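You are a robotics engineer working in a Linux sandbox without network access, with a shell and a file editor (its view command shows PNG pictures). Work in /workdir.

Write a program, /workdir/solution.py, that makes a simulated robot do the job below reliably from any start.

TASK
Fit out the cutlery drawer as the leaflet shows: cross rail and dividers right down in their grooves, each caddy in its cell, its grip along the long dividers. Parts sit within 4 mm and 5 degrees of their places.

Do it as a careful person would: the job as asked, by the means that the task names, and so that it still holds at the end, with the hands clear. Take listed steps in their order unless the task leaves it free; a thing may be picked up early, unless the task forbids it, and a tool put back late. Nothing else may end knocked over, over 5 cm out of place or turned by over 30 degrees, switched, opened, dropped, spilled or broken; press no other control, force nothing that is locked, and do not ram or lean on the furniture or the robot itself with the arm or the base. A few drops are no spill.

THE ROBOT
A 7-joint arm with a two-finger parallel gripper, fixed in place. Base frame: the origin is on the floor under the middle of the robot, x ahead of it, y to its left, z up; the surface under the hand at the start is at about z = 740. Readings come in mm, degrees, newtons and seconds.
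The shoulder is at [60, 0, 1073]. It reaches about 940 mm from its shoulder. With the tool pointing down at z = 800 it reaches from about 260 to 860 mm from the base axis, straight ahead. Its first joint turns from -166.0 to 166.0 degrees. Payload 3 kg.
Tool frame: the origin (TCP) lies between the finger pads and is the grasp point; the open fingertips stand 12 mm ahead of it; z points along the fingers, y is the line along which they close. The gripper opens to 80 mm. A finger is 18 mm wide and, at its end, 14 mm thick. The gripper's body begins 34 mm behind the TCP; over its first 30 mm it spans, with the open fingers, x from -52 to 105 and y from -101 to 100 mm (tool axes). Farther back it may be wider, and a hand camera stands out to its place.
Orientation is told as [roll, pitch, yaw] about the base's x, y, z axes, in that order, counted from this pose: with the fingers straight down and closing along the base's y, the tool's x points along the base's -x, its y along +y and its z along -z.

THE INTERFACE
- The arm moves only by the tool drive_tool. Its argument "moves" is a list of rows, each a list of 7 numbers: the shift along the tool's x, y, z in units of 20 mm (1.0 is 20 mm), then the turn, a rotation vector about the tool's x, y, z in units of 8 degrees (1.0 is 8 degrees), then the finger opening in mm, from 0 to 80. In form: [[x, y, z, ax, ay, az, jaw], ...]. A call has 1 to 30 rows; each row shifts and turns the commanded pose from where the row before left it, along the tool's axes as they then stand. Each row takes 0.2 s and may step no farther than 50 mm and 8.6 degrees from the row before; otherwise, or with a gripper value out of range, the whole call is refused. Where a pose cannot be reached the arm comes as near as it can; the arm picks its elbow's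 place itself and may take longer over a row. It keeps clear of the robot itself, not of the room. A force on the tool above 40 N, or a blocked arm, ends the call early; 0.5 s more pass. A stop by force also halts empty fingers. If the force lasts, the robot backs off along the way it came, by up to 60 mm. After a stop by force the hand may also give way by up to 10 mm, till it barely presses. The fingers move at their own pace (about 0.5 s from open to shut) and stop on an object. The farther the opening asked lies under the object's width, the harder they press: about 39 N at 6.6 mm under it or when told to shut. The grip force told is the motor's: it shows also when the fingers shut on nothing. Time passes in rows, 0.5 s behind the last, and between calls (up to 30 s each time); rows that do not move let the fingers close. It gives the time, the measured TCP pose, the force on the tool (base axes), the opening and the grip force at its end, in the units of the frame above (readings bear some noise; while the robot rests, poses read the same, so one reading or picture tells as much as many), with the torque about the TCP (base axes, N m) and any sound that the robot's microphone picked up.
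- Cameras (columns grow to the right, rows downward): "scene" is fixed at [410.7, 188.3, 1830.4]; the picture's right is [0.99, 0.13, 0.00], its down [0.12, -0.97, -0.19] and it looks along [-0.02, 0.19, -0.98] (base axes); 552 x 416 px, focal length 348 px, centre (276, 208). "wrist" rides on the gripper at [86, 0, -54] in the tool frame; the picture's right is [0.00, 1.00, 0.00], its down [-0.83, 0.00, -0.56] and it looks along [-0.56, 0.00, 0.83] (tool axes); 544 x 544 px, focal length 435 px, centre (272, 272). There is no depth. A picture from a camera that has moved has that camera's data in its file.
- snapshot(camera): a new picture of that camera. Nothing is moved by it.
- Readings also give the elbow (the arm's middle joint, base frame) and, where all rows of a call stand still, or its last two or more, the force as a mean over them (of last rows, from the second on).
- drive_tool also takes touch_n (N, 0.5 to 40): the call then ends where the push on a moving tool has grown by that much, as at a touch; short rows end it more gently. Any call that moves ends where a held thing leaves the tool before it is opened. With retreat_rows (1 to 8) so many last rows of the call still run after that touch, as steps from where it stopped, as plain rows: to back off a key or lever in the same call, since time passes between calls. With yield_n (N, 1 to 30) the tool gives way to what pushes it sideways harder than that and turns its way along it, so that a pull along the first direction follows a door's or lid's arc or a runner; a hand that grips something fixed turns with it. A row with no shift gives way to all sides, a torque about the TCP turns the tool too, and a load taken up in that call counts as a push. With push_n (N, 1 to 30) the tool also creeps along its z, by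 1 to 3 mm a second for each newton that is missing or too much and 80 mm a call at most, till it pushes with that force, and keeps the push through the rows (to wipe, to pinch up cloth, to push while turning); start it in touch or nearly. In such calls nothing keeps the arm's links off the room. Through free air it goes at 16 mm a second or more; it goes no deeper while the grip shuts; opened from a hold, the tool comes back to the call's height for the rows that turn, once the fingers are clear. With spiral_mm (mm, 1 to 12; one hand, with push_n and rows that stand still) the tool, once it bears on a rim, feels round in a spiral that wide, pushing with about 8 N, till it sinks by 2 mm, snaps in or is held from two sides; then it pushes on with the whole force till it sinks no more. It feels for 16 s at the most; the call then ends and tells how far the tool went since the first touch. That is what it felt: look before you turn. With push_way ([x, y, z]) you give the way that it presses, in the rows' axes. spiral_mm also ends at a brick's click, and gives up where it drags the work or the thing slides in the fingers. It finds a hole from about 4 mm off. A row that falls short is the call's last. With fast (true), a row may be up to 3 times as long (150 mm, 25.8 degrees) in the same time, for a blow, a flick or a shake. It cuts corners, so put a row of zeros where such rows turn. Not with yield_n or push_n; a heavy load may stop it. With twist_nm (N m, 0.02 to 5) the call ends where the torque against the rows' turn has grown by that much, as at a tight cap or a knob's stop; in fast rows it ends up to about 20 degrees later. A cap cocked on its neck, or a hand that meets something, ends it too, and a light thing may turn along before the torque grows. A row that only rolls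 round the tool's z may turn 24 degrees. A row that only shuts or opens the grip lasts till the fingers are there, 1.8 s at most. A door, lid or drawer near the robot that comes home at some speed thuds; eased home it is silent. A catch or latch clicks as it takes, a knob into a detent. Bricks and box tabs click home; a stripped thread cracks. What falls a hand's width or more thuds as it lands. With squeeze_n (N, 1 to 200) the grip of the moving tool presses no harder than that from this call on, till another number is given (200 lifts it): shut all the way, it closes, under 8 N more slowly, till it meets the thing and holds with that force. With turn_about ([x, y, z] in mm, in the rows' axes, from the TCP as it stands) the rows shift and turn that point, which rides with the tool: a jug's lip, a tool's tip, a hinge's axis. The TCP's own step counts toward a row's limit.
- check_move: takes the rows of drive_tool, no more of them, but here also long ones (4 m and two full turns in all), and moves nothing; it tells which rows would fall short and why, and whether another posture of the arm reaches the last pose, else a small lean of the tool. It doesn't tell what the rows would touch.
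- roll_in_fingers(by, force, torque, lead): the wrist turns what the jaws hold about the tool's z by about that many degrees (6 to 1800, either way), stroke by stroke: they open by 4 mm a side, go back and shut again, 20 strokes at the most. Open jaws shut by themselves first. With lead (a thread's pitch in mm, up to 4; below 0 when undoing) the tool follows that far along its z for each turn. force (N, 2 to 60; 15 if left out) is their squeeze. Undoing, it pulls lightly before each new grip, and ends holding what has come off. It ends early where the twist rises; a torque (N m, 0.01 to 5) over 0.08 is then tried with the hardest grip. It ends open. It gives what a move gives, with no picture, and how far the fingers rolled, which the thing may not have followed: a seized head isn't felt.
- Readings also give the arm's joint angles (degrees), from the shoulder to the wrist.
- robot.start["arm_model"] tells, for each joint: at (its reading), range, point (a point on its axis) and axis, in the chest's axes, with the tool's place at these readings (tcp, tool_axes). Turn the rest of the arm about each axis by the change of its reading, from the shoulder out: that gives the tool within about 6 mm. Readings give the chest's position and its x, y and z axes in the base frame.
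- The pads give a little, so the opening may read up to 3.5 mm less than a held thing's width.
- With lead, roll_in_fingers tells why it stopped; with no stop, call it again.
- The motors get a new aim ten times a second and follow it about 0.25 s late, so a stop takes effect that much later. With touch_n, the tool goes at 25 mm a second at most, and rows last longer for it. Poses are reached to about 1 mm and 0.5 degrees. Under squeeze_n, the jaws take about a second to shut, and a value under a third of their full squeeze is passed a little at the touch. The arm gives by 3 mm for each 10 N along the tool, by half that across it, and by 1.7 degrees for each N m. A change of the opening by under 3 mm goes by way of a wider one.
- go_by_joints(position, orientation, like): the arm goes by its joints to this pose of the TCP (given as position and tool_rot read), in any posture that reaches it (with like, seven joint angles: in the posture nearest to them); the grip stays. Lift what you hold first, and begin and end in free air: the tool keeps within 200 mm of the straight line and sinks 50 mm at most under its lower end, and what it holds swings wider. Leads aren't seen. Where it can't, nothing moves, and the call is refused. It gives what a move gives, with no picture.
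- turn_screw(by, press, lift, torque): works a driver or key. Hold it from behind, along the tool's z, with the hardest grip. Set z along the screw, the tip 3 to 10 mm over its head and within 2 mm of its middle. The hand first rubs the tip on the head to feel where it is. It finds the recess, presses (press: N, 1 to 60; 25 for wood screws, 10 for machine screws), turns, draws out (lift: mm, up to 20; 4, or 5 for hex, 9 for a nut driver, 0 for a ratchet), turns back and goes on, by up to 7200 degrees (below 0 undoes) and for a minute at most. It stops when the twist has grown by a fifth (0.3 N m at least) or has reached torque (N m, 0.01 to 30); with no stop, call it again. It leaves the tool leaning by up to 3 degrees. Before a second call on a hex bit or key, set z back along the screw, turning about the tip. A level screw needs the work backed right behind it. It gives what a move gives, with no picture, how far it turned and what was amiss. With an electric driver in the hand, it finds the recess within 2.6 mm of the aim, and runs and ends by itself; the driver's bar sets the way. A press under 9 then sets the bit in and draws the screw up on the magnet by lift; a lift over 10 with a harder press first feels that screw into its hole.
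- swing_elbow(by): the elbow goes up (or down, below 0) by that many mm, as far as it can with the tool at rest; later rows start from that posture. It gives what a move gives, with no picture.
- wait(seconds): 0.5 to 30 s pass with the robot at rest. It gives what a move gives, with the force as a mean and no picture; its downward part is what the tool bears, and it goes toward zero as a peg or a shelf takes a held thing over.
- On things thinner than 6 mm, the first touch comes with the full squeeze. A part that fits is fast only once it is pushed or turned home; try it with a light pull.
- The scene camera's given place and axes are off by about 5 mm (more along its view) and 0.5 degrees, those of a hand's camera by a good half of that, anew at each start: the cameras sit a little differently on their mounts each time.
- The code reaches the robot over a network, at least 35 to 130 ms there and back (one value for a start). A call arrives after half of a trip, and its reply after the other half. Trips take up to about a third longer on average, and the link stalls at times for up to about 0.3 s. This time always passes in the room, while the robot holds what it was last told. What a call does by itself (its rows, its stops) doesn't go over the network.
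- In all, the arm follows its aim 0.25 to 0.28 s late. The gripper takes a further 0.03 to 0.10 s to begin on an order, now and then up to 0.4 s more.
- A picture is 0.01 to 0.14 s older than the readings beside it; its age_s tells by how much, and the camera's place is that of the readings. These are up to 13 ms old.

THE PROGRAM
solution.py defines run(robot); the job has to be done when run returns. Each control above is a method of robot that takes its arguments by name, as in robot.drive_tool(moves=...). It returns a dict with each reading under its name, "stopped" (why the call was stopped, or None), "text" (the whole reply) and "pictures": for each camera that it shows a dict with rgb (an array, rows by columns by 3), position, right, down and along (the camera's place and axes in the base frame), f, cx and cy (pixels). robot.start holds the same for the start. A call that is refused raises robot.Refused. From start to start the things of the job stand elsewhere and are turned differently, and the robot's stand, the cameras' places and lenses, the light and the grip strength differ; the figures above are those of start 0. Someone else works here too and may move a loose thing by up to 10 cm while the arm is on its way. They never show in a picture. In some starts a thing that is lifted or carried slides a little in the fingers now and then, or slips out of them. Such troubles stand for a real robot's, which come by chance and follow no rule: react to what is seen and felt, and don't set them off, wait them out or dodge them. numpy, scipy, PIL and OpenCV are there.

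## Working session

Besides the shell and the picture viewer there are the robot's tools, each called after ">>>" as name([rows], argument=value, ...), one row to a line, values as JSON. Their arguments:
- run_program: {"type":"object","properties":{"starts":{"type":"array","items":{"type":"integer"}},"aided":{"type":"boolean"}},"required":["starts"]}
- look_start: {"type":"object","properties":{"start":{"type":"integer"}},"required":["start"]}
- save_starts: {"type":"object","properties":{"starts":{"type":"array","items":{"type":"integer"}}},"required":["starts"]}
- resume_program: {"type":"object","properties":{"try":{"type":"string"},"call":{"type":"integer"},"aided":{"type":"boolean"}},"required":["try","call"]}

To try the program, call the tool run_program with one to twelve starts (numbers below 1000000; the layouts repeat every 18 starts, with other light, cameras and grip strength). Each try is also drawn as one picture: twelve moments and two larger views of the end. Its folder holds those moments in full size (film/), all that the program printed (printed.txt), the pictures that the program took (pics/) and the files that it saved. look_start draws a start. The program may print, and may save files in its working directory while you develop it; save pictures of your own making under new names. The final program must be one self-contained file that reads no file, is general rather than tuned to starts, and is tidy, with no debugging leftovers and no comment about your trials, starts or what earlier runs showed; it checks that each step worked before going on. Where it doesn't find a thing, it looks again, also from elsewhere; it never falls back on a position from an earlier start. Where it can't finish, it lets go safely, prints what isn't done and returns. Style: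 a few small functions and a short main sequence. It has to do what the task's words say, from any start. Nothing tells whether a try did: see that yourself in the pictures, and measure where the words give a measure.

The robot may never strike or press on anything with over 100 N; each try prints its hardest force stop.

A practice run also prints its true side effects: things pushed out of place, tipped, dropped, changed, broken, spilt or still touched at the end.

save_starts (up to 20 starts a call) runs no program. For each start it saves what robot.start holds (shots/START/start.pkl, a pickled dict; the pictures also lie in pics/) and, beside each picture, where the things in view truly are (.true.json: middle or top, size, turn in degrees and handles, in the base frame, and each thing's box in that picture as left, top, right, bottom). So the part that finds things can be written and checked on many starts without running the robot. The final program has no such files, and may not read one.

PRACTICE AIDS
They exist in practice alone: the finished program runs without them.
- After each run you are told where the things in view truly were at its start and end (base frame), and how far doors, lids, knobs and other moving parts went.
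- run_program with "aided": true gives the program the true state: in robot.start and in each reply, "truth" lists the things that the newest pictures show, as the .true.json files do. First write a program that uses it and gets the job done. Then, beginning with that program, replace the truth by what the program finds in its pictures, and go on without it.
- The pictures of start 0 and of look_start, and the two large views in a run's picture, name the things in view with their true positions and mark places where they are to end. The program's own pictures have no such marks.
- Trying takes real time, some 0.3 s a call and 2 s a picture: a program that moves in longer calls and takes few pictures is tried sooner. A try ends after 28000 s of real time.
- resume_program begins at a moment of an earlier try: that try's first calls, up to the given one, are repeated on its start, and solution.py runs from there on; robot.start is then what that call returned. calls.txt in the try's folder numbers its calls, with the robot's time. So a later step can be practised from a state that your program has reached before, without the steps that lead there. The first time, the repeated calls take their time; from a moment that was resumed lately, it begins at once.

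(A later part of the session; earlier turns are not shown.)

```bash
cd /workdir; cat src/c_find.py src/c_seat.py src/d_grips.py
```

```text
def redness(views, thing, others=()):
    """How much more red than green a thing is, by the middle of what is in view of it."""
    shape = thing.shape
    core = shape.centre + (shape.points - shape.centre) * (0.95 if shape is DRAWER else 0.8)
    core = apply(thing.T, core[shape.points[:, 2] == RIM] if shape is DRAWER else core)
    values = np.concatenate([view.redness[view.pixels(core[view.sees(core, others)])] for view in views])
    return np.median(values) if len(values) else 0


# How surely a redness, counted from the drawer's, is of each colour.
TINTS = {"wood": ([-0.12, 0], [0, 1]), "white": ([-0.45, -0.35, -0.12, -0.06], [0, 1, 1, 0]), "green": ([-0.45, -0.35], [1, 0])}


def facing(drawer):
    """The drawer's pose, turned so that its y points away from the robot and towards the leaflet."""
    return drawer.T if (drawer.T[:3, 3] - SHOULDER) @ drawer.T[:3, 1] > 0 else drawer.T @ HALF_TURN


def over_drawer(drawer, point, margin):
    x, y, _ = apply(inv(drawer.T), point[None])[0]
    return abs(x) < 140 + margin and -164 - margin < y < 146 + margin


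class Search:
    """Looks for parts of one shape and of the given colours in pictures of one spot, apart from the known things."""

    def __init__(self, views, shape, colours, spot, known):
        self.views, self.shape, self.spot, self.known = views, shape, spot, list(known)
        self.drawer, self.table = known[0], known[0].T[2, 3]
        self.chance = np.random.default_rng(0)
        self.probe = self.chance.permutation(len(shape.whole.points))[:60]
        self.colours = [np.pad(sum(np.interp(view.redness - self.drawer.redness, *TINTS[colour]) for colour in colours), (0, 1))
                        for view in views]

    def edge_maps(self, reach):
        """For each view and each of 12 directions, how strong an unexplained edge lies within reach pixels."""
        disc = cv2.getStructuringElement(cv2.MORPH_ELLIPSE, (2 * reach + 1,) * 2)
        maps = []
        for view in self.views:
            explained = np.zeros(view.field.shape, np.uint8)
            for thing in self.known:
                points, _ = view.edges_of(Thing(thing.shape.whole, thing.T), self.known)
                explained[view.pixels(apply(thing.T, points))] = 1
            field = blurred(view.field * (1 - cv2.dilate(explained, np.ones((5, 5)))), 1)
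            strength, turn = abs(field), np.angle(-field)
            layers = (strength * np.exp(4 * np.cos(turn - k * np.pi / 6) - 4) for k in range(12))
            maps.append(np.array([np.pad(cv2.blur(cv2.dilate(layer, disc), (reach, reach)), (0, 1)) for layer in layers]))
        return maps

    def support(self, maps, a, b):
        """How well each view bears out edges at points a that run towards points b."""
        turns = (np.round(np.angle((view.project(b) - view.project(a)) @ [1, 1j]) * 12 / np.pi) for view in self.views)
        return np.array([layers[(turn.astype(int) % 12, *view.pixels(a))].mean(-1)
                         for view, layers, turn in zip(self.views, maps, turns)])

    def rate(self, maps, poses):
        """How well poses of the shape agree with the edges and colours in the pictures."""
        points, along, centre = self.shape.whole.points[self.probe], self.shape.whole.along[self.probe], self.shape.centre
        core = apply(poses, centre + 0.8 * (points - centre))
        colour = np.max([colours[view.pixels(core)].mean(-1) for view, colours in zip(self.views, self.colours)], 0)
        return colour * self.support(maps, apply(poses, points), apply(poses, points + along)).mean(0)

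    def lines(self):
        """The straight edges in space on which the views agree best, as pairs of ends."""
        heights = self.table + np.array([(h, h + d) for h in range(0, 140, 2) for d in range(-72, 73, 3)])
        maps, found, least = self.edge_maps(1), [], 20 + self.shape.radius / 5
        for view, colours in zip(self.views, self.colours):
            grey = cv2.normalize(view.image.sum(2), None, 0, 255, cv2.NORM_MINMAX, cv2.CV_8U)
            for ends in cv2.createLineSegmentDetector(quant=1).detect(grey)[0].reshape(-1, 2, 2) + 0.5:
                u, v = ends.mean(0).astype(int)
                rays = np.c_[(ends - view.centre) / view.f, [1, 1]] @ view.T[:3, :3].T
                a, b = (view.T[:3, 3] + rays[k] * (heights[:, [k]] - view.T[2, 3]) / rays[k, 2] for k in (0, 1))
                length = norm(b - a, axis=1)
                slope = abs(b - a)[:, 2] / length
                keep = (length > least) & (length < 2 * self.shape.radius) & (slope < 0.35)
                keep &= (norm((a + b) / 2 - self.spot, axis=1) < 260) & (apply(inv(facing(self.drawer)), a)[:, 1] < 260)
                if keep.any() and colours[max(v - 3, 0):v + 4, max(u - 3, 0):u + 4].max() > 0.7:
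                    points = np.linspace(a[keep], b[keep], 10, axis=1)
                    score = self.support(maps, points, points + (b - a)[keep, None] / 100).mean(0) - 0.3 * slope[keep]
                    best = score.argmax()
                    found.append((score[best] * min(length[keep][best], 3 * least) ** 0.5, points[best, [0, -1]]))
        return [ends for _, ends in sorted(found, key=lambda line: -line[0])[:90]]

    def laid_along(self, maps, a, b, count=1500):
        """The best pose of those that lay some edge of the shape along the line from a to b."""
        shape, run = self.shape.whole, (b - a) / norm(b - a)
        pick = self.chance.integers(len(shape.points), size=count)
        x = shape.along[pick] * self.chance.choice([-1, 1], (count, 1))
        own = np.tile(np.eye(4), (count, 1, 1))
        own[:, :3] = np.stack([x, np.roll(x, 1, 1), abs(np.roll(x, 2, 1)), shape.points[pick]], 2)
        line = pose((a + b) / 2, np.degrees(np.arctan2(run[1], run[0])), -np.degrees(np.arcsin(run[2])))
        poses = line @ motion(np.outer(self.chance.uniform(-180, 180, count), np.eye(6)[3])) @ inv(own)
        foot = apply(poses, shape.points[self.probe])[..., 2].min(1) - self.table
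        return poses[(self.rate(maps, poses) * (foot > -5) * (foot < 90)).argmax()]

    def study(self, T, standing):
        """The part that best explains the pictures near pose T, with how well it does so."""
        shape, size = self.shape, self.shape.high[0]
        if not standing:
            spread, hold = [3, 2, 2, 6, 100 / size, 100 / size], [9, 9, 9, 20, 9, 9]
        elif shape is CADDY:
            spread, hold = [2, 2, 4, 6, 6, 3], [5, 5, 5, 8, 8, 5]
        else:
            spread, hold = [4, 1.5, 1, 0, 0, 30 / size], [5, 5, 2, 0.3, 0.3, 2]
        turns = [np.eye(4), pose(yaw=90)] if shape is CADDY else [np.eye(4)] if shape is SHORT else [
            turn @ flip for turn in (np.eye(4), HALF_TURN) for flip in [np.eye(4), UPSIDE_DOWN][:1 if standing else 2]]
        found = []
        for kind, turn in itertools.product([shape] if size < 50 else [RAIL, LONG], turns):
            part = Thing(kind if standing else kind.whole, T @ turn)
            wander(self.views, part, spread, self.known, blurs=(2.5, 2, 1.5, 1, 1))
            part.quality, part.shape = fit(self.views, part, hold, self.known, reaches=(3, 2, 2)), kind
            found.append(part)
        part = max(found, key=lambda part: part.quality)
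        tint = redness(self.views, part, self.known) - self.drawer.redness
        part.colour = "green" if tint < -0.4 else "white" if tint < -0.08 else "wood"
        part.tint, part.all = tint, [round(float(p.quality), 2) for p in found]
        return part

    def sunk(self, T):
        """Whether much of the shape in pose T would be inside the drawer's wood."""
        return DRAWER.contains(apply(inv(self.drawer.T) @ T, self.shape.whole.points[self.probe])).mean() > 0.4

    def best_of(self, poses, standing):
        """The parts that turn out to be at some of the guessed poses."""
        found = []
        while len(poses):
            tries, maps = [], self.edge_maps(1)
            for T in poses[np.argsort(-self.rate(self.edge_maps(3), poses))]:
                if len(tries) == (4 if standing or self.shape.radius > 50 else 12):
                    break
                if not self.sunk(T) and not any(norm(offset(T, other)) < 12 for other in tries):
                    tries.append(T)
            parts = [self.study(T, standing) for T in tries]
            for part in parts:
                part.rating = self.rate(maps, part.T[None])[0]
                part.merit = part.quality * part.rating
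            part = max(parts, key=lambda part: part.merit, default=None)
            DEBUG.append(parts)
            if not part or part.merit < (0.22 if standing or self.shape is not CADDY else 0.17) or part.quality < 0.5:
                break
            by_leaflet = apply(inv(facing(self.drawer)), part.middle()[None])[0, 1] > 215
            if standing or part.merit > 0.35 or not by_leaflet:
                found.append(part)
            self.known.append(part)
            poses = poses[norm(apply(poses, part.shape.centre[None])[:, 0] - part.middle(), axis=1) > 15]
        return found

    def upright(self, inside):
        """Guesses at where parts stand, in or against the drawer or else away from it."""
        poses = scan(self.views, self.shape, self.table + (6 if self.shape is CADDY else BOARD), self.spot, 280, count=600)
        return [T for T in poses if over_drawer(self.drawer, T[:3, 3], 8) == inside]

    def standing(self):
        """The parts that stand on the table or on a board."""
        return self.best_of(np.array(self.upright(inside=False)), True)

    def lying(self, guesses):
        """The parts that lie or stand anyhow."""
        maps = self.edge_maps(3)
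        along_lines = [self.laid_along(maps, *ends) for ends in self.lines()]
        return self.best_of(np.array([*guesses, *self.upright(inside=True), *along_lines]), False)


DEBUG = []


# ---------------------------------------------------------------- putting a part in by feel

class Seating:
    """Lowers a held part into its home. Places and loads are told for the two ends of its foot."""

    def __init__(self, arm, shape, home, grip):
        self.arm, self.shape, self.home, self.grip, self.half = arm, shape, home, grip, shape.high[0]
        self.rim = 50 if shape is SHORT else RIM - FLOOR
        self.margin = 2 + self.half / 70
        self.want, self.trim = np.array([[0, 0, self.rim + self.margin + 2]] * 2), np.zeros((2, 3))

    def hand(self):
        a, b = self.want + self.trim
        _, yaw, rise = np.degrees((b - a) / (2 * self.half))
        return self.home @ pose((a + b) / 2, yaw, -rise) @ inv(self.grip)

    def step(self):
        """Goes to the wanted place, feels the loads, and gives way to those from the side."""
        arm, corners = self.arm, np.array([[-self.half, 0, 0], [self.half, 0, 0]])
        arm.drive([self.hand()], rest=4, touch_n=20)
        T = inv(self.home) @ arm.H @ self.grip
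        self.at = apply(T, corners) - corners
        force, torque = (arm.wrench - self.free) @ self.home[:3, :3]
        torque = 1000 * torque + np.cross(apply(inv(self.home), arm.H[None, :3, 3])[0] - T[:3, 3], force)
        self.load = force / 2 + np.outer([-1, 1], [0, torque[2], -torque[1]]) / (2 * max(self.half, 100))
        self.side = np.c_[[force[0]] * 2, self.load[:, 1]] * [abs(force[0]) > 1.5, abs(self.load[:, 1]).max() > 0.9]
        if VERBOSE:
            print('     want', self.want.ravel(), 'at', self.at.ravel(), 'load', self.load.ravel(), arm.stopped or '')
        miss = self.want - self.at
        miss[:, 0] = miss[:, 0].mean()
        self.want[:, :2] += (self.side * [0.15, 0.3]).clip(-0.7, 0.7)
        if not self.side.any() and self.load[:, 2].sum() < 1:
            self.trim += 0.6 * miss * (abs(miss).max(0) > [0.55, 0.55, 1])

    def sink(self, ends, depth, edges=()):
        """Lowers the given ends to a height; False where they meet something before."""
        for _ in range(40):
            height = self.want[ends, 2].max()
            below = max((edge + self.margin for edge in edges if edge - self.margin - 2 < height), default=height)
            if norm(self.side) < 3:
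                self.want[ends, 2] = max(depth, height - np.clip(height - below, 1.5, 8))
            self.step()
            if self.load[ends, 2].max() > 0.9 + 0.5 * norm(self.side) + 0.9 * (self.half < 50):
                return False
            if self.at[ends, 2].max() < depth + 1.5:
                return True
        return False

    def work_in(self, ends, depth, edges=()):
        """Lowers the given ends; where they meet an edge, lifts them and tries a little beside."""
        start = self.want.copy()
        away = (0 in ends) - (1 in ends)
        for count, (along, across) in enumerate(TRIALS):
            if self.sink(ends, depth, edges) or self.at[:, 2].max() < 10:
                print('   ', ends, 'in after', count)
                return
            if away:
                depth = min(depth, self.at[ends[0], 2] - self.margin)
            self.want[ends, 2] += 3.5
            self.step()
            self.want[:, 0] = start[:, 0] + along if not away else np.clip(self.want[:, 0] + 0.5 * away, -2.5, 2.5)
            self.want[ends, 1] = start[ends, 1] + across
            self.step()
        raise Trouble(f"the {self.shape.name} won't go in")

    def run(self):
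        self.arm.go(self.hand())
        self.arm.drive([], rest=6)
        self.free = self.arm.wrench
        self.step()
        self.step()
        if self.shape is not CADDY:
            for end, away in ((0, 0.7), (1, -0.3)):
                self.want[:, 0] = away * self.half / 100
                self.work_in([end], self.rim - self.margin - 1.5)
        self.want[:, 0] = self.want[:, 0] / 2
        self.work_in([0, 1], -6, {LONG: [24.7, 0], CADDY: [self.rim, 50, 0]}.get(self.shape, [0]))
        self.want[:, 2] -= 1.5
        self.step()
        print('    seated', self.at.ravel(), self.load.ravel())


TRIALS = [(along, across * size) for size in (0.7, 1.2, 1.8)
          for along, across in ((0, 1), (0, -1), (size, 0), (-size, 0), (size, -1), (-size, 1))]


# ---------------------------------------------------------------- ways to hold a part

HAND = Shape("hand", [(-20, 20, -96, 96, 33, 40), (-27, 27, -104, 104, 40, 56), (-34, 34, -106, 106, 56, 100),
                      (-107, 55, -22, 22, 42, 100), (-55, 55, -55, 55, 100, 260)])
FINGERTIP = Shape("fingertip", [(-9, 9, 0, 15, -12, 8), (-10, 10, 3, 25, 8, 33)])
BUMP = Shape("bump", [(-9, 9, 0, 15, -16, -8)])
LEAFLET = Shape("leaflet", [(-300, 300, 0, 60, 0, 310)])
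OPENING = {RAIL: 22, LONG: 22, SHORT: 22, CADDY: 13}
LANDMARKS = {RAIL: [-131, -PITCH, 0, PITCH, 131], LONG: [-137, SHORT_Y, 137], SHORT: [-30, 30], CADDY: [-26, 26]}


def clear(H, things):
    return not any(Thing(HAND, H).touches(thing) for thing in things)


def top_grips(shape):
    """Grips from above, fit for putting a part in, with a landmark in view: (cost, the part's pose in the hand)."""
    depths = {CADDY: (16, 7), SHORT: (17, 8)}.get(shape, (22, 15, 8))
    for turn, along, pitch, depth in itertools.product((0, 180), range(-100, 101, 4), range(-20, 21, 4), depths):
        marks = (np.array(LANDMARKS[shape]) - along) * np.cos(np.radians(turn))
        if (abs(along) < shape.high[0] - (27 if depth < 20 else 70) and abs(marks).min() > 15
                and ((-70 < marks) & (marks < -8 - depth)).any()):
            yield abs(along) / 5 + abs(pitch) - depth, inv(pose((along, 0, shape.high[2] - depth), turn, pitch))


def pinches(shape):
    """Where the fingers can close on a part: (a frame with y along their closing, the width there)."""
    if shape is CADDY:
        for at in (-16, 0, 16):
            yield from ((pose((at, 0, 44)), 4), (pose((at, 0, 25)), 55), (pose((0, at, 25), 90), 59))
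        return
    for at in np.linspace(-1, 1, 3 if shape is SHORT else 9) * (shape.high[0] - 14):
        yield from ((pose((at, 0, z)), 8) for z in (12, 38))
        yield from ((pose((at, y, 25), roll=90), 50) for y in (-2, 2))
    if shape is SHORT:
        yield from ((pose((0, y, z), 90), 60.5) for y in (-2, 2) for z in (8, 25, 42))


def any_grips(part):
    """All grips on a part as it lies: (cost, the hand's pose, the part's pose in the closed hand, the width)."""
    for (frame, width), turn, pitch, back in itertools.product(pinches(part.shape), (0, 180), range(0, 360, 10), (0, 10)):
        held = frame @ pose(yaw=turn, pitch=pitch) @ pose((0, 0, back))
        for roll in (0, -16, 16, -32, 32) if width < 5 else [0]:
            H = part.T @ held @ pose(roll=roll)
            if tilt(H) < 95:
                yield tilt(H) + abs(roll) + back + norm(frame[:3, 3] - part.shape.centre) / 3, H, inv(held), width


def presses(part, yaw):
    """Upright hand poses that rest the shut fingertips on top of a part, near its middle first."""
    half = part.shape.high - part.shape.centre
    heights = half / abs(part.T[2, :3]).clip(1e-3)
    for along, across, turn in itertools.product((0, 0.45, -0.45, 0.75, -0.75), (0, 0.5, -0.5), (90, -90, 0, 180)):
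        spot = part.shape.centre + [along * half[0], 14 * across, across * half[2]] * (heights > heights.min())
        yield pose(apply(part.T, spot[None])[0] + [0, 0, heights.min() + 12], yaw + turn)


def upright_stands(shape):
    """Poses in the drawer's frame where a part can stand to be gripped anew: on the front panel or the back wall."""
    ledges = (-154, PANEL), (141, RIM)
    if shape in (RAIL, LONG):
        return [pose((0, *ledge), yaw) for ledge in ledges for yaw in (0, 180)]
    flips = [np.eye(4), UPSIDE_DOWN][:1 if shape is CADDY else 2]
    return [pose((x, *ledge), yaw) @ flip for ledge in ledges for x in (-100, 33, 100) for yaw in range(0, 360, 30) for flip in flips]


def halfway_stands(shape):
    """Where a part can rest between two turns: a long one on end against a side wall, another on its side on the panel."""
    x, y, _ = shape.high
    if shape in (RAIL, LONG):
        return [pose((122.8 * side, at, FLOOR), pitch=1.5 * side) @ pose(yaw=yaw, pitch=90 * end) @ pose((-x * end, 0, -25))
                for at in (14, -89) for side in (-1, 1) for yaw in (-90, 90) for end in (-1, 1)]
    middle, sides = (20, (0, 90, 180, 270)) if shape is CADDY else (25, (0, 180))
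    return [pose((0, -154, PANEL + (x if turn % 180 else y)), yaw, roll=90) @ pose((0, 0, -middle), turn)
            for yaw in (-90, 90, 0, 180) for turn in sides]


def flat_stands(shape):
    """Where a long part can lie with room all round it: across a back corner of the drawer."""
    return [pose((96 * side, 101, RIM + 4), yaw - 45 * side, roll=roll) @ pose((0, 0, -25))
            for side in (-1, 1) for yaw in (0, 180) for roll in (-90, 90) if shape in (RAIL, LONG)]


def on_end(shape, T):
    return shape in (RAIL, LONG) and abs(T[2, 0]) > 0.9


def marks(view, shape, grip):
    """How many pixels the cross edges of a held part lie off their places."""
    part = Thing(shape.whole, view.hand @ grip)
    points, uv, normal, weight = view.trace(part, (), 8)
    miss = ((view.project(apply(part.T, points)) - uv) * normal).sum(1)
    return {tuple(point): miss for point, miss, normal, weight in zip(points, miss, normal, weight)
            if abs(normal[1]) > 0.95 and weight > 0.3}


def in_hand(view, shape, grip):
    """The held part's pose in the hand as a picture shows it, sought ever farther from where it was gripped."""
    found, chance = [], np.random.default_rng(0)
    for drop in [0, *range(20)]:
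        slide = motion([0, 0, -drop, 0, 0, 0] + chance.normal(size=6) * [1, 0, 0, 0, 1, 0] * min(drop, 3))
        part = Thing(shape.whole if shape is SHORT else shape, view.hand @ slide @ grip)
        wander([view], part, [2, 0.3, 2, 0, 2, 0], blurs=(6, 4, 3, 2))
        quality = fit([view], part, [3, 1, 3, 0, 3, 0], reaches=(8, 5, 4, 3))
        T = inv(view.hand) @ part.T
        misses = np.array([*marks(view, shape, T).values()])
        aside = abs((T @ inv(grip))[0, 3])
        found.append((quality + (abs(misses) < 1.5).sum() / (100 if shape is CADDY else 40) - aside / 25 - drop / 400, T))
    DEBUG.append(found)
    quality, T = max(found, key=lambda option: option[0])
    print('  in hand', round(quality, 2), offset(grip, T))
    return T


def held_flat(view, shape, grip):
    """The pose in the hand of a divider that is held by its edges, as a picture shows it."""
    part = Thing(shape.whole, view.hand @ grip)
    wander([view], part, [2, 2, 0.5, 0, 0, 1.5], blurs=(6, 4, 3, 2))
    quality = fit([view], part, [3, 3, 1, 0.5, 0, 3], reaches=(8, 5, 4, 3))
    print('  flat', round(quality, 2), offset(grip, inv(view.hand) @ part.T))
    return inv(view.hand) @ part.T if quality > 0.5 else grip
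```

```bash
cd /workdir; cat src/e_job.py
```

```text
# ---------------------------------------------------------------- the job

PLAN = [(RAIL, [("wood", pose((0, RAIL_Y, FLOOR)))]),
        (LONG, [("wood", pose((x, 0, FLOOR), 90)) for x in (0, -PITCH, PITCH)]),
        (SHORT, [("wood", pose((x, SHORT_Y, FLOOR))) for x in (-33, 33)]),
        (CADDY, [(colour, pose((x, CELL_Y, FLOOR), 90))
                 for colour, x in (("green", -99), ("white", -33), ("white", 33), ("green", 99))])]


class Job:
    def __init__(self, arm):
        self.arm, self.drawer, self.table = arm, None, TABLE
        self.placed = []        # the parts that are in, in the drawer's frame
        self.loose = []         # the parts seen standing about
        self.held = None        # the part in the fingers, in the hand's frame
        self.lost = None        # the last part handled, where it was last known to be
        self.origin = None      # where the held part stood
        self.bumps = []         # where fingers were stopped by something unseen
        self.dragged = 0        # how often a part has been slid since one was last gripped
        self.chance = np.random.default_rng(0)

    def contents(self):
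        return [Thing(part.shape, self.drawer.T @ part.T) for part in self.placed]

    def things(self):
        return [self.drawer, *self.contents(), *self.loose]

    # ------------------------------------------------------------ the drawer

    def locate_drawer(self, *guesses):
        self.drawer = find_drawer(self.arm, self.placed, guesses)
        self.table = self.drawer.T[2, 3]

    def sight_drawer(self, views):
        """Corrects the drawer's pose by new pictures; seeks it anew if it has been moved."""
        for view in views:
            view.riders += [Thing(self.held.shape, view.hand @ self.held.T)] if self.held else []
        before = self.drawer.T
        quality = fit(views, self.drawer, [2, 2, 0, 0, 0, 1], self.contents(), reaches=(8, 5, 3, 2, 2))
        print('  drawer', round(quality, 2), offset(before, self.drawer.T))
        if quality < 0.6:
            self.locate_drawer(before)

    def view_drawer(self):
        views = [self.arm.look(apply(self.drawer.T, np.array([[0, 15, 40]]))[0], 300, turn, 62) for turn in (45, -30)]
        self.sight_drawer(views)
        return views

    def draw_near(self):
        """Pulls the empty drawer a little nearer if its far places are beyond the arm."""
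        arm, T = self.arm, self.drawer.T
        lack = max(norm(((T @ slot)[:3, 3] - SHOULDER)[:2]) - (838 if shape is CADDY else 783)
                   for shape, slots in PLAN for _, slot in slots)
        if lack > 0:
            start, touch, end = (facing(self.drawer) @ pose((33, y, RIM - 5), 90) for y in (-105, -125, -125 - min(lack, 40)))
            arm.jaw = 4
            arm.go(raised(start, 80))
            arm.go(start, step=20)
            arm.move(touch, step=5)
            arm.move(end, step=4)
            print('  pulled', lack, arm.wrench.ravel(), arm.stopped)
            arm.go(arm.H @ pose((8, 0, 0)))
            arm.go(raised(arm.H, 80))
            self.locate_drawer(pose((end - touch)[:3, 3]) @ T)

    # ------------------------------------------------------------ finding the next part

    def look_round(self, spot, distance):
        self.arm.jaw, turn = 80, self.chance.uniform(-25, 25)
        return [self.arm.look(spot, distance, turn + side, slope) for side, slope in ((-50, 65), (10, 85), (70, 65))]

    def survey(self, shape, spot, awry):
        """Notes the parts of one kind that stand around a spot and, of the colours in awry, those that lie there."""
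        if awry:
            self.view_drawer()
        spot, self.loose = np.r_[spot[:2], self.table + 35], []
        views, colours = self.look_round(spot, 420), ["green", "white"] if shape is CADDY else ["wood"]
        self.loose = Search(views, shape, colours, spot, self.things()).standing()
        guesses = [self.drawer.T @ T for T in upright_stands(shape) + halfway_stands(shape) + flat_stands(shape)]
        guesses += [self.lost.T] if self.lost else []
        for colour in awry:
            self.loose += Search(views, shape, [colour], spot, self.things()).lying(guesses)
        self.loose.sort(key=lambda part: (part.merit < 0.3, tilt(part.T) < 20, norm(part.middle() - self.drawer.middle())))
        print('seek', shape.name, awry, [(p.shape.name[:2], p.colour[:2], int(100 * p.quality), int(100 * p.rating), p.middle(), int(tilt(p.T))) for p in self.loose])

    def confirm(self, part, slot):
        """Corrects a part's pose by a close look; False if it isn't there."""
        arm, grip, before = self.arm, self.top_grip(part, slot), part.T
        if grip is None:
            views = self.look_round(part.middle(), 240 + part.shape.radius)
            quality = fit(views, part, [3, 3, 3, 5, 5, 5], self.things(), reaches=(8, 6, 4, 3, 2, 2))
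        else:
            arm.jaw, H = OPENING[part.shape], part.T @ inv(grip)
            arm.go(raised(H, 100))
            arm.go(H @ pose((0, 0, 75)))
            views = [arm.snap()]
            if part.shape is CADDY:
                wander(views, part, [2, 2, 3, 4, 4, 2], self.things(), blurs=(5, 4, 3, 2, 1.5))
                quality = fit(views, part, [3, 3, 3, 5, 5, 3], self.things(), reaches=(6, 4, 3, 2))
            else:
                levels = [z for z in self.table + np.array([0, BOARD, RIM, PANEL]) if abs(z - part.T[2, 3]) < 4]
                part.T = pose((*part.T[:2, 3], [*levels, part.T[2, 3]][0]), heading(part.T))
                quality = fit(views, part, [3, 3, 0, 0, 0, 2], self.things(), reaches=(8, 6, 4, 3, 2))
        print('  close', len(views), round(quality, 2), part.middle(), tilt(part.T), 'moved', offset(before, part.T))
        return quality > (0.7 if on_end(part.shape, part.T) else 0.45 if grip is None and part.shape is CADDY else 0.5)

    def seek(self, shape, slots):
        """The next part of a kind and its slot: the part that was lost, else the one best seen beside the drawer."""
        sides = sorted(apply(self.drawer.T, np.array([[330, 0, 40], [-330, 0, 40]])), key=bearing,
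                       reverse=shape in (RAIL, LONG))
        around = apply(self.drawer.T, np.array([[0, 0, 0], [-260, 220, 0], [260, 220, 0], [-560, 50, 0], [560, 50, 0]]))
        colours = sorted({slot.colour for slot in slots})
        looks = [(spot, []) for spot in sides] + [(spot, colours) for spot in (*sides, *around)]
        for look in [None] + 2 * [self.lost and (self.lost.middle(), [self.lost.colour]), *looks]:
            if look:
                self.survey(shape, *look)
            for part in self.loose[:]:
                free = [slot for slot in slots if part.shape is shape and slot.colour == part.colour]
                if free:
                    self.loose.remove(part)
                    if self.confirm(part, free[0].T):
                        self.lost = part
                        return part, free[0]
        raise Hopeless(f"no {shape.name} is found")

    # ------------------------------------------------------------ gripping

    def has_room(self, H, width, part):
        """Whether the open hand can get to pose H at a part."""
        before, tips = H @ pose((0, 0, 60)), fingers(H, min(80, width + 14), FINGERTIP)
        leaflet = Thing(LEAFLET, facing(self.drawer) @ pose((0, 230, 0), roll=-28))
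        return (all(map(reachable, (H, before, raised(H, 105))))
                and min(tip.lowest() for tip in tips) > part.lowest() - 1 and Thing(HAND, H).lowest() > self.table + 10
                and clear(H, [part, *self.things()]) and clear(before, [leaflet, *self.things()])
                and not any(tip.touches(thing) for tip in tips for thing in self.things() + self.bumps))

    def homes(self, shape, slot, grip, slack=0):
        """The hand poses that would put a part so gripped in its slot, the best first."""
        ends = [self.drawer.T @ slot @ turn @ inv(grip) for turn in [np.eye(4), HALF_TURN][:1 if shape is LONG else 2]]
        ends = [H for H in ends if reachable(H, slack) and reachable(raised(H, 130), slack)
                and clear(raised(H, slack / 2), [self.drawer, *self.contents()])]
        return sorted(ends, key=lambda H: abs(twist(H) + 25) - 400 * (shape is CADDY) * (H[:3, 0] @ self.drawer.T[:3, 1]))

    def top_grip(self, part, slot):
        """The best grip that takes a standing part straight to its slot, if there is one."""
        if part.shape is SHORT and tilt(part.T) > 90:
            part.T = part.T @ UPSIDE_DOWN
        if tilt(part.T) > 16 or part.shape is not CADDY and (tilt(part.T) > 7 or abs(part.T[2, 0]) * part.shape.radius > 3):
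            return None
        options = [(cost + abs(twist(part.T @ inv(grip)) + 25) / 200, grip) for cost, grip in top_grips(part.shape)]
        for _, grip in sorted(options, key=lambda option: option[0]):
            H = part.T @ inv(grip)
            if self.has_room(H, 6, part) and Thing(HAND, H).lowest() > self.table + 28 and self.homes(part.shape, slot, grip):
                return grip
        return None

    def grasp(self, part, grip, width):
        """Shuts the fingers on a part and checks that it is between them."""
        self.arm.set_jaw(0)
        print('  grip', self.arm.width, self.arm.wrench.ravel())
        if abs(self.arm.width - width + 0.3) > 2 + width / 25:
            self.arm.set_jaw(min(80, self.arm.width + 14))
            raise Trouble(f"the fingers missed the {part.shape.name}")
        self.held, self.bumps, self.dragged = Thing(part.shape, grip, part.colour), [], 0

    def pick(self, part, grip):
        """Grips a standing part from above and lifts it. Returns its marks in the hand."""
        arm, shape, H = self.arm, part.shape, part.T @ inv(grip)
        arm.jaw = OPENING[shape]
        arm.go(H @ pose((0, 0, 75)))
        arm.go(H @ pose((0, 0, 25)), exact=True)
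        if not arm.move(H, touch_n=6):
            raise Trouble("the hand met something")
        self.grasp(part, motion(offset(arm.H, H) * [1, 0, 1, 0, 1, 0]) @ grip, 4 if shape is CADDY else 8)
        view = arm.snap()
        if shape is not CADDY:
            part.T = view.hand @ self.held.T
            fit([view], part, [0, 1, 0, 0, 0, 0], reaches=(10, 6, 4))
            self.held.T = inv(view.hand) @ part.T
        self.origin = None if over_drawer(self.drawer, part.middle(), 0) else arm.H @ self.held.T
        print('  held', offset(np.eye(4), self.held.T))
        arm.go(raised(arm.H, np.clip(self.table + PANEL + 30 - part.lowest(), 30, 105)), step=25)
        return marks(view, shape, self.held.T)

    # ------------------------------------------------------------ standing a part up anew

    def route(self, H):
        """The way down to a hand pose. A hand that is to lean far is turned high over the drawer."""
        if tilt(H) < 30:
            return [raised(H, 105)]
        middle = self.drawer.T[:3, 3]
        for radius in np.linspace(min(620, norm((middle - SHOULDER)[:2])), 500, 4):
            hub = (pose(SHOULDER, bearing(middle)) @ pose((radius, 0, 60)))[:3, 3]
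            turned = pose(hub - H[:3, 3]) @ H
            if reachable(turned, slack=-15):
                break
        above = [raised(H, dz) for dz in (260, 180) if reachable(raised(H, dz))] + [raised(H, 105)]
        return [pose(hub, twist(turned) + bearing(hub) + 45), turned, above[0]]

    def free_grips(self, part):
        """The handiest of the grips on a part that the hand has room for."""
        grips = sorted(any_grips(part), key=lambda grip: grip[0] + self.chance.uniform(0, 12))
        return list(itertools.islice((grip for grip in grips if self.has_room(grip[1], grip[3], part)), 250))

    def turn_for(self, shape, grips, stands):
        """How a part can be taken and set down on one of the stands: the hand's pose, the grip, its width, the stand."""
        options = [(cost + tilt(T @ inv(grip)), H, grip, width, T) for cost, H, grip, width in grips
                   for T in (self.drawer.T @ stand for stand in stands)
                   if tilt(T @ inv(grip)) < 100 and (abs(inv(grip)[0, 3]) < 45 or not on_end(shape, T))]
        checks = 0
        for _, H, grip, width, T in sorted(options, key=lambda option: option[0]):
            if checks < 60 and self.has_room(T @ inv(grip), width, Thing(shape, T)):
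                checks += 1
                if all(self.arm.can_follow([*self.route(A @ pose((0, 0, 60))), A]) for A in (T @ inv(grip), H)):
                    return H, grip, width, T
        return None

    def next_turn(self, part):
        """A turn that stands a part upright or, failing that, leaves it where further turns can."""
        shape, grips, upright = part.shape, self.free_grips(part), upright_stands(part.shape)
        halfway = (self.turn_for(shape, grips, [stand]) for stand in halfway_stands(shape))
        halfway = (turn for turn in halfway if turn and self.turn_for(shape, self.free_grips(Thing(shape, turn[-1])), upright))
        return self.turn_for(shape, grips, upright) or next(halfway, None) or self.turn_for(shape, grips, flat_stands(shape))

    def restand(self, part):
        """Takes a part that is awry or far off, and stands it on the drawer."""
        turn = self.next_turn(part)
        if not turn:
            return self.drag(part)
        H, grip, width, T = turn
        print('  turn', width, tilt(H), tilt(T @ inv(grip)), offset(np.eye(4), inv(grip)), offset(self.drawer.T, T))
        self.arm.jaw, self.origin = min(80, width + 14), None
        for A in (*self.route(H @ pose((0, 0, 60))), H @ pose((0, 0, 60)), H @ pose((0, 0, 25))):
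            self.arm.go(A)
        flat = part.shape is not CADDY and abs(part.T[2, 1]) > 0.9 and width > 40
        touched = not self.arm.move(H @ pose((0, 0, -5 * flat)), step=2.5, touch_n=5)
        short = offset(H, self.arm.H)[2]
        if touched and short > 4:
            self.bumps += fingers(self.arm.H, self.arm.jaw, BUMP)
        self.grasp(part, pose((0, 0, -min(short, 0))) @ grip, width)
        for A in self.route(H)[::-1]:
            self.arm.go(A, step=25)
        if on_end(part.shape, T) and width > 40:
            self.held.T = held_flat(self.arm.snap(), part.shape, self.held.T)
        self.set_down(T)

    def can_drag(self, part, shift):
        """Whether a part can slide so far, staying on the table and sparing the boards and the leaflet."""
        core = apply(part.T, part.shape.centre + 0.7 * (part.shape.whole.points - part.shape.centre))
        swept = np.vstack([core + share * shift for share in (0.3, 0.6, 1)])
        before, after = apply(inv(facing(self.drawer)), part.middle() + np.outer([0, 1], shift))
        among_boards = part.lowest() < self.table + 5 and abs(before[1]) < 170
        return (min(-175, before[1] - 1) < after[1] < max(215 - part.shape.radius, before[1] + 1)
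                and abs(after[0]) < max(400, abs(before[0]) + 1) and not (among_boards and abs(after - before)[0] > 21)
                and not any(thing.shape.contains(apply(inv(thing.T), swept)).any() for thing in self.things() + self.bumps))

    def drags(self, part):
        """Ways to slide a part, with the spots to press on: first those after which it has a grip."""
        frame = facing(self.drawer)
        spots = list(presses(part, heading(frame)))
        ways = self.chance.permutation(range(0, 360, 45)) if part.shape.radius < 50 else (-90, -100, -80, 90)
        shifts = [length * (frame @ pose(yaw=way))[:3, 0] for way in ways for length in (70, 110, 40, 150)]
        shifts = [shift for shift in shifts if self.can_drag(part, shift)]
        outwards = 20 * np.sign((inv(frame) @ part.T)[0, 3]) * frame[:3, 0]
        ease_off = [(outwards, sorted(spots, key=lambda H: H[:3, 3] @ frame[:3, 1]))] * bool(self.can_drag(part, outwards))
        yield from ease_off * (self.dragged % 2)
        yield from ((shift, spots) for shift in shifts if self.free_grips(Thing(part.shape, pose(shift) @ part.T)))
        yield from [(shift, spots) for shift in shifts] + ease_off

    def drag(self, part):
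        """Slides a part that has no grip where it lies to a freer place, with the shut fingertips pressed on it."""
        arm = self.arm
        for shift, spots in self.drags(part):
            for H in spots:
                if all(self.has_room(pose(share * shift) @ H, -14, part) for share in (0, 0.5, 1)):
                    print('  drag', shift @ facing(self.drawer)[:3, :3], offset(facing(self.drawer), H))
                    arm.jaw, self.loose, self.dragged = 0, [], self.dragged + 1
                    arm.go(raised(H, 105))
                    arm.go(raised(H, 20), step=25)
                    arm.move(raised(H, -10), step=2, touch_n=4)
                    arm.move(pose(shift) @ arm.H, step=5, push_n=5, touch_n=15)
                    print('  dragged', offset(facing(self.drawer), arm.H), arm.wrench.ravel(), arm.stopped)
                    arm.go(raised(arm.H, 105), step=20)
                    return
        self.lost = None
        raise Trouble(f"the {part.shape.name} is out of reach")

    def set_down(self, T, early=35):
        """Sets the held part down at pose T, where it may touch that many mm early, and draws the hand back."""
        arm, shape = self.arm, self.held.shape
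        to_wall = on_end(shape, T) * np.sign((inv(self.drawer.T) @ T)[0, 3]) * self.drawer.T[:3, 0]
        H = pose(-10 * to_wall) @ T @ inv(self.held.T)
        for A in self.route(H):
            arm.go(A, step=25)
        arm.go(raised(H, 75 if on_end(shape, T) else 30), exact=True, step=25)
        borne = not arm.move(raised(H, -15), step=2, touch_n=5)
        print('  set down', offset(H, arm.H), arm.wrench.ravel())
        if not borne or arm.H[2, 3] > H[2, 3] + early:
            raise Trouble(f"the {shape.name} can't be set down")
        if on_end(shape, T):
            H = raised(H, arm.H[2, 3] - H[2, 3] + 4)
            arm.go(H, exact=True)
            arm.move(pose(11 * to_wall) @ H, step=0.7, touch_n=1.5)
            print('  wall', offset(H, arm.H), arm.wrench.ravel())
            arm.move(raised(arm.H, -8), step=1, touch_n=4)
        self.lost, self.held = Thing(shape, T, self.held.colour), None
        self.loose = [self.lost]
        arm.set_jaw(min(80, arm.width + 10))
        arm.go(arm.H @ pose((0, 0, 60)), step=15)
        for A in self.route(arm.H)[::-1]:
            arm.go(A)

    # ------------------------------------------------------------ putting a part in

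    def exact_slot(self, shape, slot):
        """A slot's pose in the drawer, given the play of the parts that it is made of."""
        if shape is LONG:
            return pose((self.placed[0].T[:3, 3] - [0, RAIL_Y, FLOOR]) * [0.5, 0.5, 0]) @ slot
        if shape is SHORT:
            grooves = [(part.T @ pose((SHORT_Y, 0, 0)))[:3, 3] for part in self.placed if part.shape is LONG]
            left, right = sorted((at for at in grooves if abs(at[0] - slot[0, 3]) < 40), key=lambda at: at[0])
            return pose((*(left + right)[:2] / 2, FLOOR), np.degrees(np.arctan2(*(right - left)[1::-1])))
        return slot

    def put(self, slot, seen):
        """Carries the held part to its slot, checks that it hasn't slid in the fingers, and seats it."""
        arm, held, shape = self.arm, self.held, self.held.shape
        H = self.homes(shape, slot, held.T, slack=6)[0]
        arm.go(raised(pose(self.drawer.T[:3, :3] @ (-slot[:3, 3] * [0.5, 1, 0])) @ H, 130), step=35)
        views = [arm.snap()]
        arm.go(raised(H, 85))
        views.append(arm.snap())
        now = marks(views[-1], shape, held.T)
        shifts = [abs(now.get(point, 99) - miss) for point, miss in seen.items()]
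        print('  width', arm.width, 'marks', np.array(shifts) if shape is not CADDY else '')
        if arm.width < 2:
            raise Trouble(f"the {shape.name} slipped out")
        if shape is CADDY:
            held.T = in_hand(views[-1], shape, held.T)
        elif shifts and np.median(shifts) > 3 and norm(offset(held.T, in_hand(views[-1], shape, held.T))[:3]) > 3:
            raise Trouble(f"the {shape.name} slid in the fingers")
        self.sight_drawer(views)
        homes = self.homes(shape, self.exact_slot(shape, slot), held.T, slack=6)
        if not homes:
            raise Trouble(f"the {shape.name} can't be put in as it is held")
        Seating(arm, shape, homes[0] @ held.T, held.T).run()
        self.lost, self.held = Thing(shape, self.drawer.T @ slot, held.colour), None
        arm.set_jaw(min(16, OPENING[shape]))
        arm.go(raised(arm.H, 90), step=20)

    def inspect(self, shape, slot):
        """Checks by eye that a part sits in its slot, and notes where the parts in the drawer now are."""
        self.arm.jaw = 80
        self.placed.append(Thing(shape, slot))
        views = self.view_drawer()
        things = self.contents()
        for part, thing in zip(self.placed, things):
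            fit(views, thing, [1, 0.5, 0, 0, 0, 0.3], [self.drawer, *(other for other in things if other is not thing)])
            part.T = inv(self.drawer.T) @ thing.T
        quality = fit(views, things[-1], [1, 0.5, 2, 0.3, 1, 0.3], [self.drawer, *things[:-1]])
        miss = offset(self.drawer.T @ slot, things[-1].T)
        print('    inspect', shape.name, round(quality, 2), miss)
        if quality < 0.45 or norm(miss[:3]) > 3.5 or norm(miss[3:]) > 3:
            self.placed.pop()
            raise Trouble(f"the {shape.name} doesn't sit right")
        self.lost = None

    def free_hand(self):
        """After a step has failed: draws the hand back and sets down what it still holds."""
        arm, self.loose = self.arm, []
        if self.held and arm.width < 2:
            self.lost, self.held = Thing(self.held.shape, arm.H @ self.held.T, self.held.colour), None
        if not self.held:
            arm.move(arm.H @ pose((0, 0, 30)), step=15)
        for H in filter(reachable, self.route(arm.H)[::-1]):
            arm.move(H, step=20)
        if self.held:
            self.put_back()

    def put_back(self):
        """Stands the held part where it came from, or else on the drawer as suits its grip."""
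        arm, held, origin, self.origin = self.arm, self.held, self.origin, None
        if arm.width < 10:
            held.T = in_hand(arm.snap(), held.shape, held.T)
        if origin is not None and reachable(origin @ inv(held.T), slack=6):
            return self.set_down(origin, early=11)
        self.view_drawer()
        stands = upright_stands(held.shape) + (flat_stands(held.shape) or halfway_stands(held.shape))
        hands = [self.drawer.T @ stand @ inv(held.T) for stand in stands]
        self.set_down(min(hands, key=lambda H: tilt(H) + abs(twist(H)) / 9 + 999 * (not reachable(H))) @ held.T)

    def put_in_one(self, shape, slots):
        """Puts one part of a kind in and returns its slot, trying anew where a step fails."""
        trouble = None
        for _ in range(30):
            try:
                if trouble:
                    self.free_hand()
                trouble = None
                part, slot = self.seek(shape, slots)
                print('PART', shape.name, part.colour)
                grip = self.top_grip(part, slot.T)
                if grip is None:
                    self.restand(part)
                    continue
                self.put(slot.T, self.pick(part, grip))
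                self.inspect(shape, slot.T)
                return slot
            except Trouble as error:
                print('TROUBLE', error)
                trouble = error
        raise Hopeless(trouble or f"a {shape.name} won't stand")

    def fill(self, shape, slots):
        slots = [Thing(shape, T, colour) for colour, T in slots]
        while slots:
            slots.remove(self.put_in_one(shape, slots))

    def give_up(self, reason):
        """Lowers what is still held until it is borne, lets go, lifts the hand clear and tells what is left."""
        arm = self.arm
        if self.held and arm.width > 2:
            arm.move(raised(arm.H, self.table + 15 - arm.H[2, 3]), step=5, touch_n=5)
            arm.set_jaw(min(80, arm.width + 10))
        arm.move(raised(arm.H, 120), step=20)
        left = [shape.name for shape, slots in PLAN for _ in slots][len(self.placed):]
        print(f"Not done, because {reason}. Still to be put in: {', '.join(left)}.")


def run(robot):
    job = Job(Arm(robot))
    try:
        job.locate_drawer()
        job.draw_near()
        for shape, slots in PLAN:
            job.fill(shape, slots)
    except (Trouble, Hopeless, robot.Refused) as trouble:
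        job.give_up(trouble)
```

```bash
cd /workdir; for f in dev/trail.py dev/show.sh dev/dump.py dev/t_awry.py dev/res.py dev/tg.py dev/drop.py dev/common.py; do echo "## $f"; cat $f; done; ls runs
```

```text
## dev/trail.py


import pickle, traceback, builtins
VERBOSE = True
np.set_printoptions(suppress=True, linewidth=200, precision=1)
_run = run
_lines = []
_log = []
def print(*a):
    _lines.append(' '.join(' '.join(map(str, a)).split()))
def run(robot):
    log = _log; log.clear(); _lines.clear()
    class Rec:
        start = robot.start
        def __getattr__(s, k): return getattr(robot, k)
        def snapshot(s, camera):
            o = robot.snapshot(camera=camera); print('#%d' % len(log))
            pic = dict(o['pictures'][camera]); pic['rgb'] = cv2.imencode('.png', np.asarray(pic['rgb']))[1]
            log.append((camera, pic, _arm[0].width, _arm[0].mount, o.get('truth'))); return o
    _arm = []
    init = Arm.__init__
    def spy(self, r):
        _arm.append(self); init(self, r)
    Arm.__init__ = spy
    try:
        _run(Rec())
    except (Trouble, Hopeless) as t:
        builtins.print('GAVE UP', t)
    except Exception:
        builtins.print(traceback.format_exc()[-400:])
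    finally:
        Arm.__init__ = init
        pickle.dump(log, open('log.pkl', 'wb'))
        open('log.txt', 'w').write('\n'.join(_lines) + '\n')
        builtins.print(sum(l.startswith('seated') for l in _lines), 'seated;', [l[12:50] for l in _lines if l.startswith('TROUBLE')][:6], *[l[:70] for l in _lines if l.startswith('Not done')])
## dev/show.sh
# usage: show.sh RUN...   prints the log without the seating detail, from the first trouble on
for r in "$@"; do echo "== $r"; grep -vE '^(want|\[.*in after)' runs/$r/log.txt | tr '\n' '|' | sed -E 's/\|#/ #/g; s/(\.[0-9]{2})[0-9]+/\1/g; s/array//g' | tr '|' '\n' | sed -n "/${P:-TROUBLE}/,\$p" | cut -c1-${W:-190} | head -${N:-24}; done
## dev/dump.py
import sys,pickle,cv2,numpy as np
from PIL import Image,ImageDraw
# usage: dump.py run out cols scale idx...
run,out,cols,sc=sys.argv[1],sys.argv[2],int(sys.argv[3]),float(sys.argv[4])
log=pickle.load(open(f'runs/{run}/log.pkl','rb'))
idx=[int(i) for i in sys.argv[5:]] or range(len(log))
S=int(544*sc);M=Image.new('RGB',(S*cols,S*((len(idx)+cols-1)//cols)))
for k,i in enumerate(idx):
    a=log[i][1]['rgb'];a=np.asarray(a if a.ndim==3 else cv2.imdecode(a,1),float);im=Image.fromarray(np.clip(a*110/a.mean(),0,255).astype('uint8')).resize((S,S),Image.LANCZOS)
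    ImageDraw.Draw(im).text((4,4),str(i),fill=(0,255,255));M.paste(im,(k%cols*S,k//cols*S))
M.save(out);print(len(log))
## dev/t_awry.py
exec(open('dev/common.py').read())
import multiprocessing as mp, builtins
SH={s.name:s for s in (RAIL,LONG,SHORT,CADDY)}
def print(*a): pass
def one(f):
    c=pickle.load(open(f,'rb')); t0=time.time()
    j=Job.__new__(Job); j.drawer=Thing(DRAWER,c['DT']); j.drawer.redness=c['red']; j.table=c['DT'][2,3]
    j.placed=[Thing(SH[n],T) for n,T in c['placed']]; j.lost=None; j.loose=[]
    vs=[mkview(*p) for p in c['pics']]
    j.view_drawer=lambda:None; j.look_round=lambda *a:vs
    j.survey(SH[c['shape']],c['spot'],c['colours'])
    found=[p for p in j.loose if p.shape.name==c['shape'] and p.colour in c['colours']]
    truth=[t for t in c['truth'] if c['shape']!='caddy' or t['name'].split()[0] in c['colours']]
    def err(p,t):
        P=apply(p.T,p.shape.whole.points); return min(norm(p.middle()-t['centre']),norm((P.min(0)+P.max(0))/2-t['centre']))
    miss=[(np.round(apply(inv(facing(j.drawer)),np.array([t['centre']]))[0]).astype(int).tolist(),t['tilt']) for t in truth if norm((t['centre']-c['spot'])[:2])<200 and not any(err(p,t)<8 for p in found)]
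    false=[(np.round(apply(inv(facing(j.drawer)),p.middle()[None])[0]).astype(int).tolist(),int(tilt(p.T)),round(float(p.merit),2)) for p in found if not any(err(p,t)<8 for t in c['truth'])]
    return f[-7:-4],c['name'],c['shape'][:2],miss,false,time.time()-t0
if __name__=='__main__':
  fs=[f'dev/awry/{int(a):03}.pkl' for a in sys.argv[1:]] or sorted(glob.glob('dev/awry/*'))
  with mp.Pool(2) as P: R=P.map(one,fs,1)
  for r in R:
    if r[3] or r[4] or len(sys.argv)>1: builtins.print(*r[:3],'MISS',r[3],'FALSE',r[4])
  builtins.print(len(R),'missed',sum(len(r[3]) for r in R),'false',sum(len(r[4]) for r in R),'time',np.mean([r[5] for r in R]))
## dev/res.py


# experiment: go on from a state in which the first DONE parts are in
def run(robot):
    job = Job(Arm(robot))
    every = [(shape, colour, T) for shape, slots in PLAN for colour, T in slots]
    job.placed = [Thing(shape, T) for shape, _, T in every[:DONE]]
    job.arm.jaw = 80
    job.arm.go(raised(job.arm.H, 30))
    job.locate_drawer()
    shape = every[DONE][0]
    job.fill(shape, [(c, T) for s, c, T in every[DONE:] if s is shape])
## dev/tg.py
KIND = LONG
## dev/drop.py


# experiment: let one part of a chosen kind fall on the way, and go on until that kind is in
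def _drop_run(robot):
    seed = int(abs(robot.start['pictures']['scene']['rgb'].astype(int).sum())) % 100000
    rng = np.random.default_rng(seed)
    job = Job(Arm(robot)); arm = job.arm
    target = int(rng.choice(TARGETS)); count = [0]; put = job.put
    def faulty(slot, seen):
        count[0] += 1
        if count[0] != target + 1: return put(slot, seen)
        H = job.homes(job.held.shape, slot, job.held.T, slack=6)[0]
        path = between(arm.H, raised(pose(job.drawer.T[:3, :3] @ (-slot[:3, 3] * [0.5, 1, 0])) @ H, 130), 35)
        if CORRIDOR:
            F = facing(job.drawer); T = inv(F) @ arm.H @ job.held.T
            T = F @ pose((rng.uniform(-185, -160), T[1, 3], 45), 0, rng.choice([-22, -22, 22])) @ pose(yaw=heading(T))
            A = T @ inv(job.held.T); arm.go(raised(A, 70)); arm.go(A, step=15); arm.set_jaw(20); arm.set_jaw(0)
            raise Trouble('the test drop')
        k = rng.integers(0, len(path) + 1) if rng.random() < .85 else 0
        arm.aim = arm.H
        rows = arm.rows(path[:k + 1 if k else 0], 2)
        for r in rows[max(k - 1, 0):]: r[6] = 11.
        arm.note(robot.drive_tool(moves=rows)); arm.set_jaw(0)
        print('DROP', k, len(path)); builtins.print('drop', target, k, len(path))
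        raise Trouble('the test drop')
    job.put = faulty
    job.locate_drawer(); job.draw_near()
    done = 0
    for shape, slots in PLAN:
        job.fill(shape, slots); done += len(slots)
        if done > target and target < 4: break
run = _drop_run
## dev/common.py
import sys,time,pickle,json,glob
src=''.join(open(f).read() for f in sorted(glob.glob('src/*.py')))
exec(compile(src,'solution','exec'))
np.set_printoptions(suppress=True,linewidth=220,precision=1)
def mkview(pic,width,mount):
    view=View(pic,mount);view.hand=view.stated@inv(CAMERA)
    view.riders=[Thing(FINGER,view.hand@pose(yaw=t)@pose((0,width/2,0))) for t in (0,180)]
    return view
def truth(s):
    seen={}
    for c in ('scene','wrist'):
        for t in json.load(open(f'shots/{s%18}/pics/000_{c}.true.json'))['things']: seen[(t['name'],tuple(t['centre']))]=t
    return list(seen.values())
from PIL import Image
def draw(view,things,sc=2):
    im=cv2.resize(np.clip(view.rgb*(120/view.rgb.mean()),0,255).astype(np.uint8),None,fx=sc,fy=sc,interpolation=cv2.INTER_CUBIC)
    for th in things:
        a,uv,n,w=view.trace(th,[t for t in things if t is not th],2)
        p=view.project(apply(th.T,a));e=((p-uv)*n).sum(1)
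        for (u,v),e,w in zip(p,e,w): cv2.circle(im,(int(u*sc),int(v*sc)),1,(0,0,255) if w==0 else (0,255,0) if abs(e)<.9 else (255,0,0),-1)
    return im
def load(run):
    L=pickle.load(open(f'runs/{run}/log.pkl','rb'))
    for l in L:
        if l[1]['rgb'].ndim<3: l[1]['rgb']=cv2.imdecode(l[1]['rgb'],1)
    return L
002_start1
003_start4
004_start4
005_start4
006_start4
007_start0
007_start12
007_start14
007_start2
007_start3
007_start7
008_start4
009_start4
010_start4
011_start4
012_start4
013_start4
014_start0
014_start1
014_start2
014_start3
015_start10
015_start11
015_start12
015_start13
015_start14
015_start15
015_start16
015_start5
015_start6
015_start7
015_start8
015_start9
016_start0
017_start0
017_start1
017_start10
017_start11
017_start12
017_start2
017_start3
017_start4
017_start5
017_start6
017_start8
017_start9
018_start14
018_start6
018_start7
018_start9
019_start0
019_start1
019_start10
019_start15
019_start17
019_start2
020_start15
021_start15
022_start15
022_start18
022_start19
022_start2
022_start20
022_start21
022_start22
022_start23
022_start24
022_start25
023_start11
023_start12
023_start13
023_start16
023_start3
023_start4
023_start5
023_start8
024_start0
025_start0
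026_start0
027_start12
027_start3
028_start1
028_start10
028_start13
028_start14
028_start16
028_start17
028_start6
028_start9
029_start11
029_start15
029_start2
029_start5
029_start8
030_start11
030_start2
030_start7
030_start8
031_start0
031_start1
031_start13
031_start16
032_start26
032_start8
033_start26
033_start8
034_start27
034_start28
034_start29
034_start30
034_start31
034_start32
034_start33
034_start34
034_start35
034_start36
034_start37
034_start38
035_start31
036_start36
037_start36
038_start29
038_start33
```

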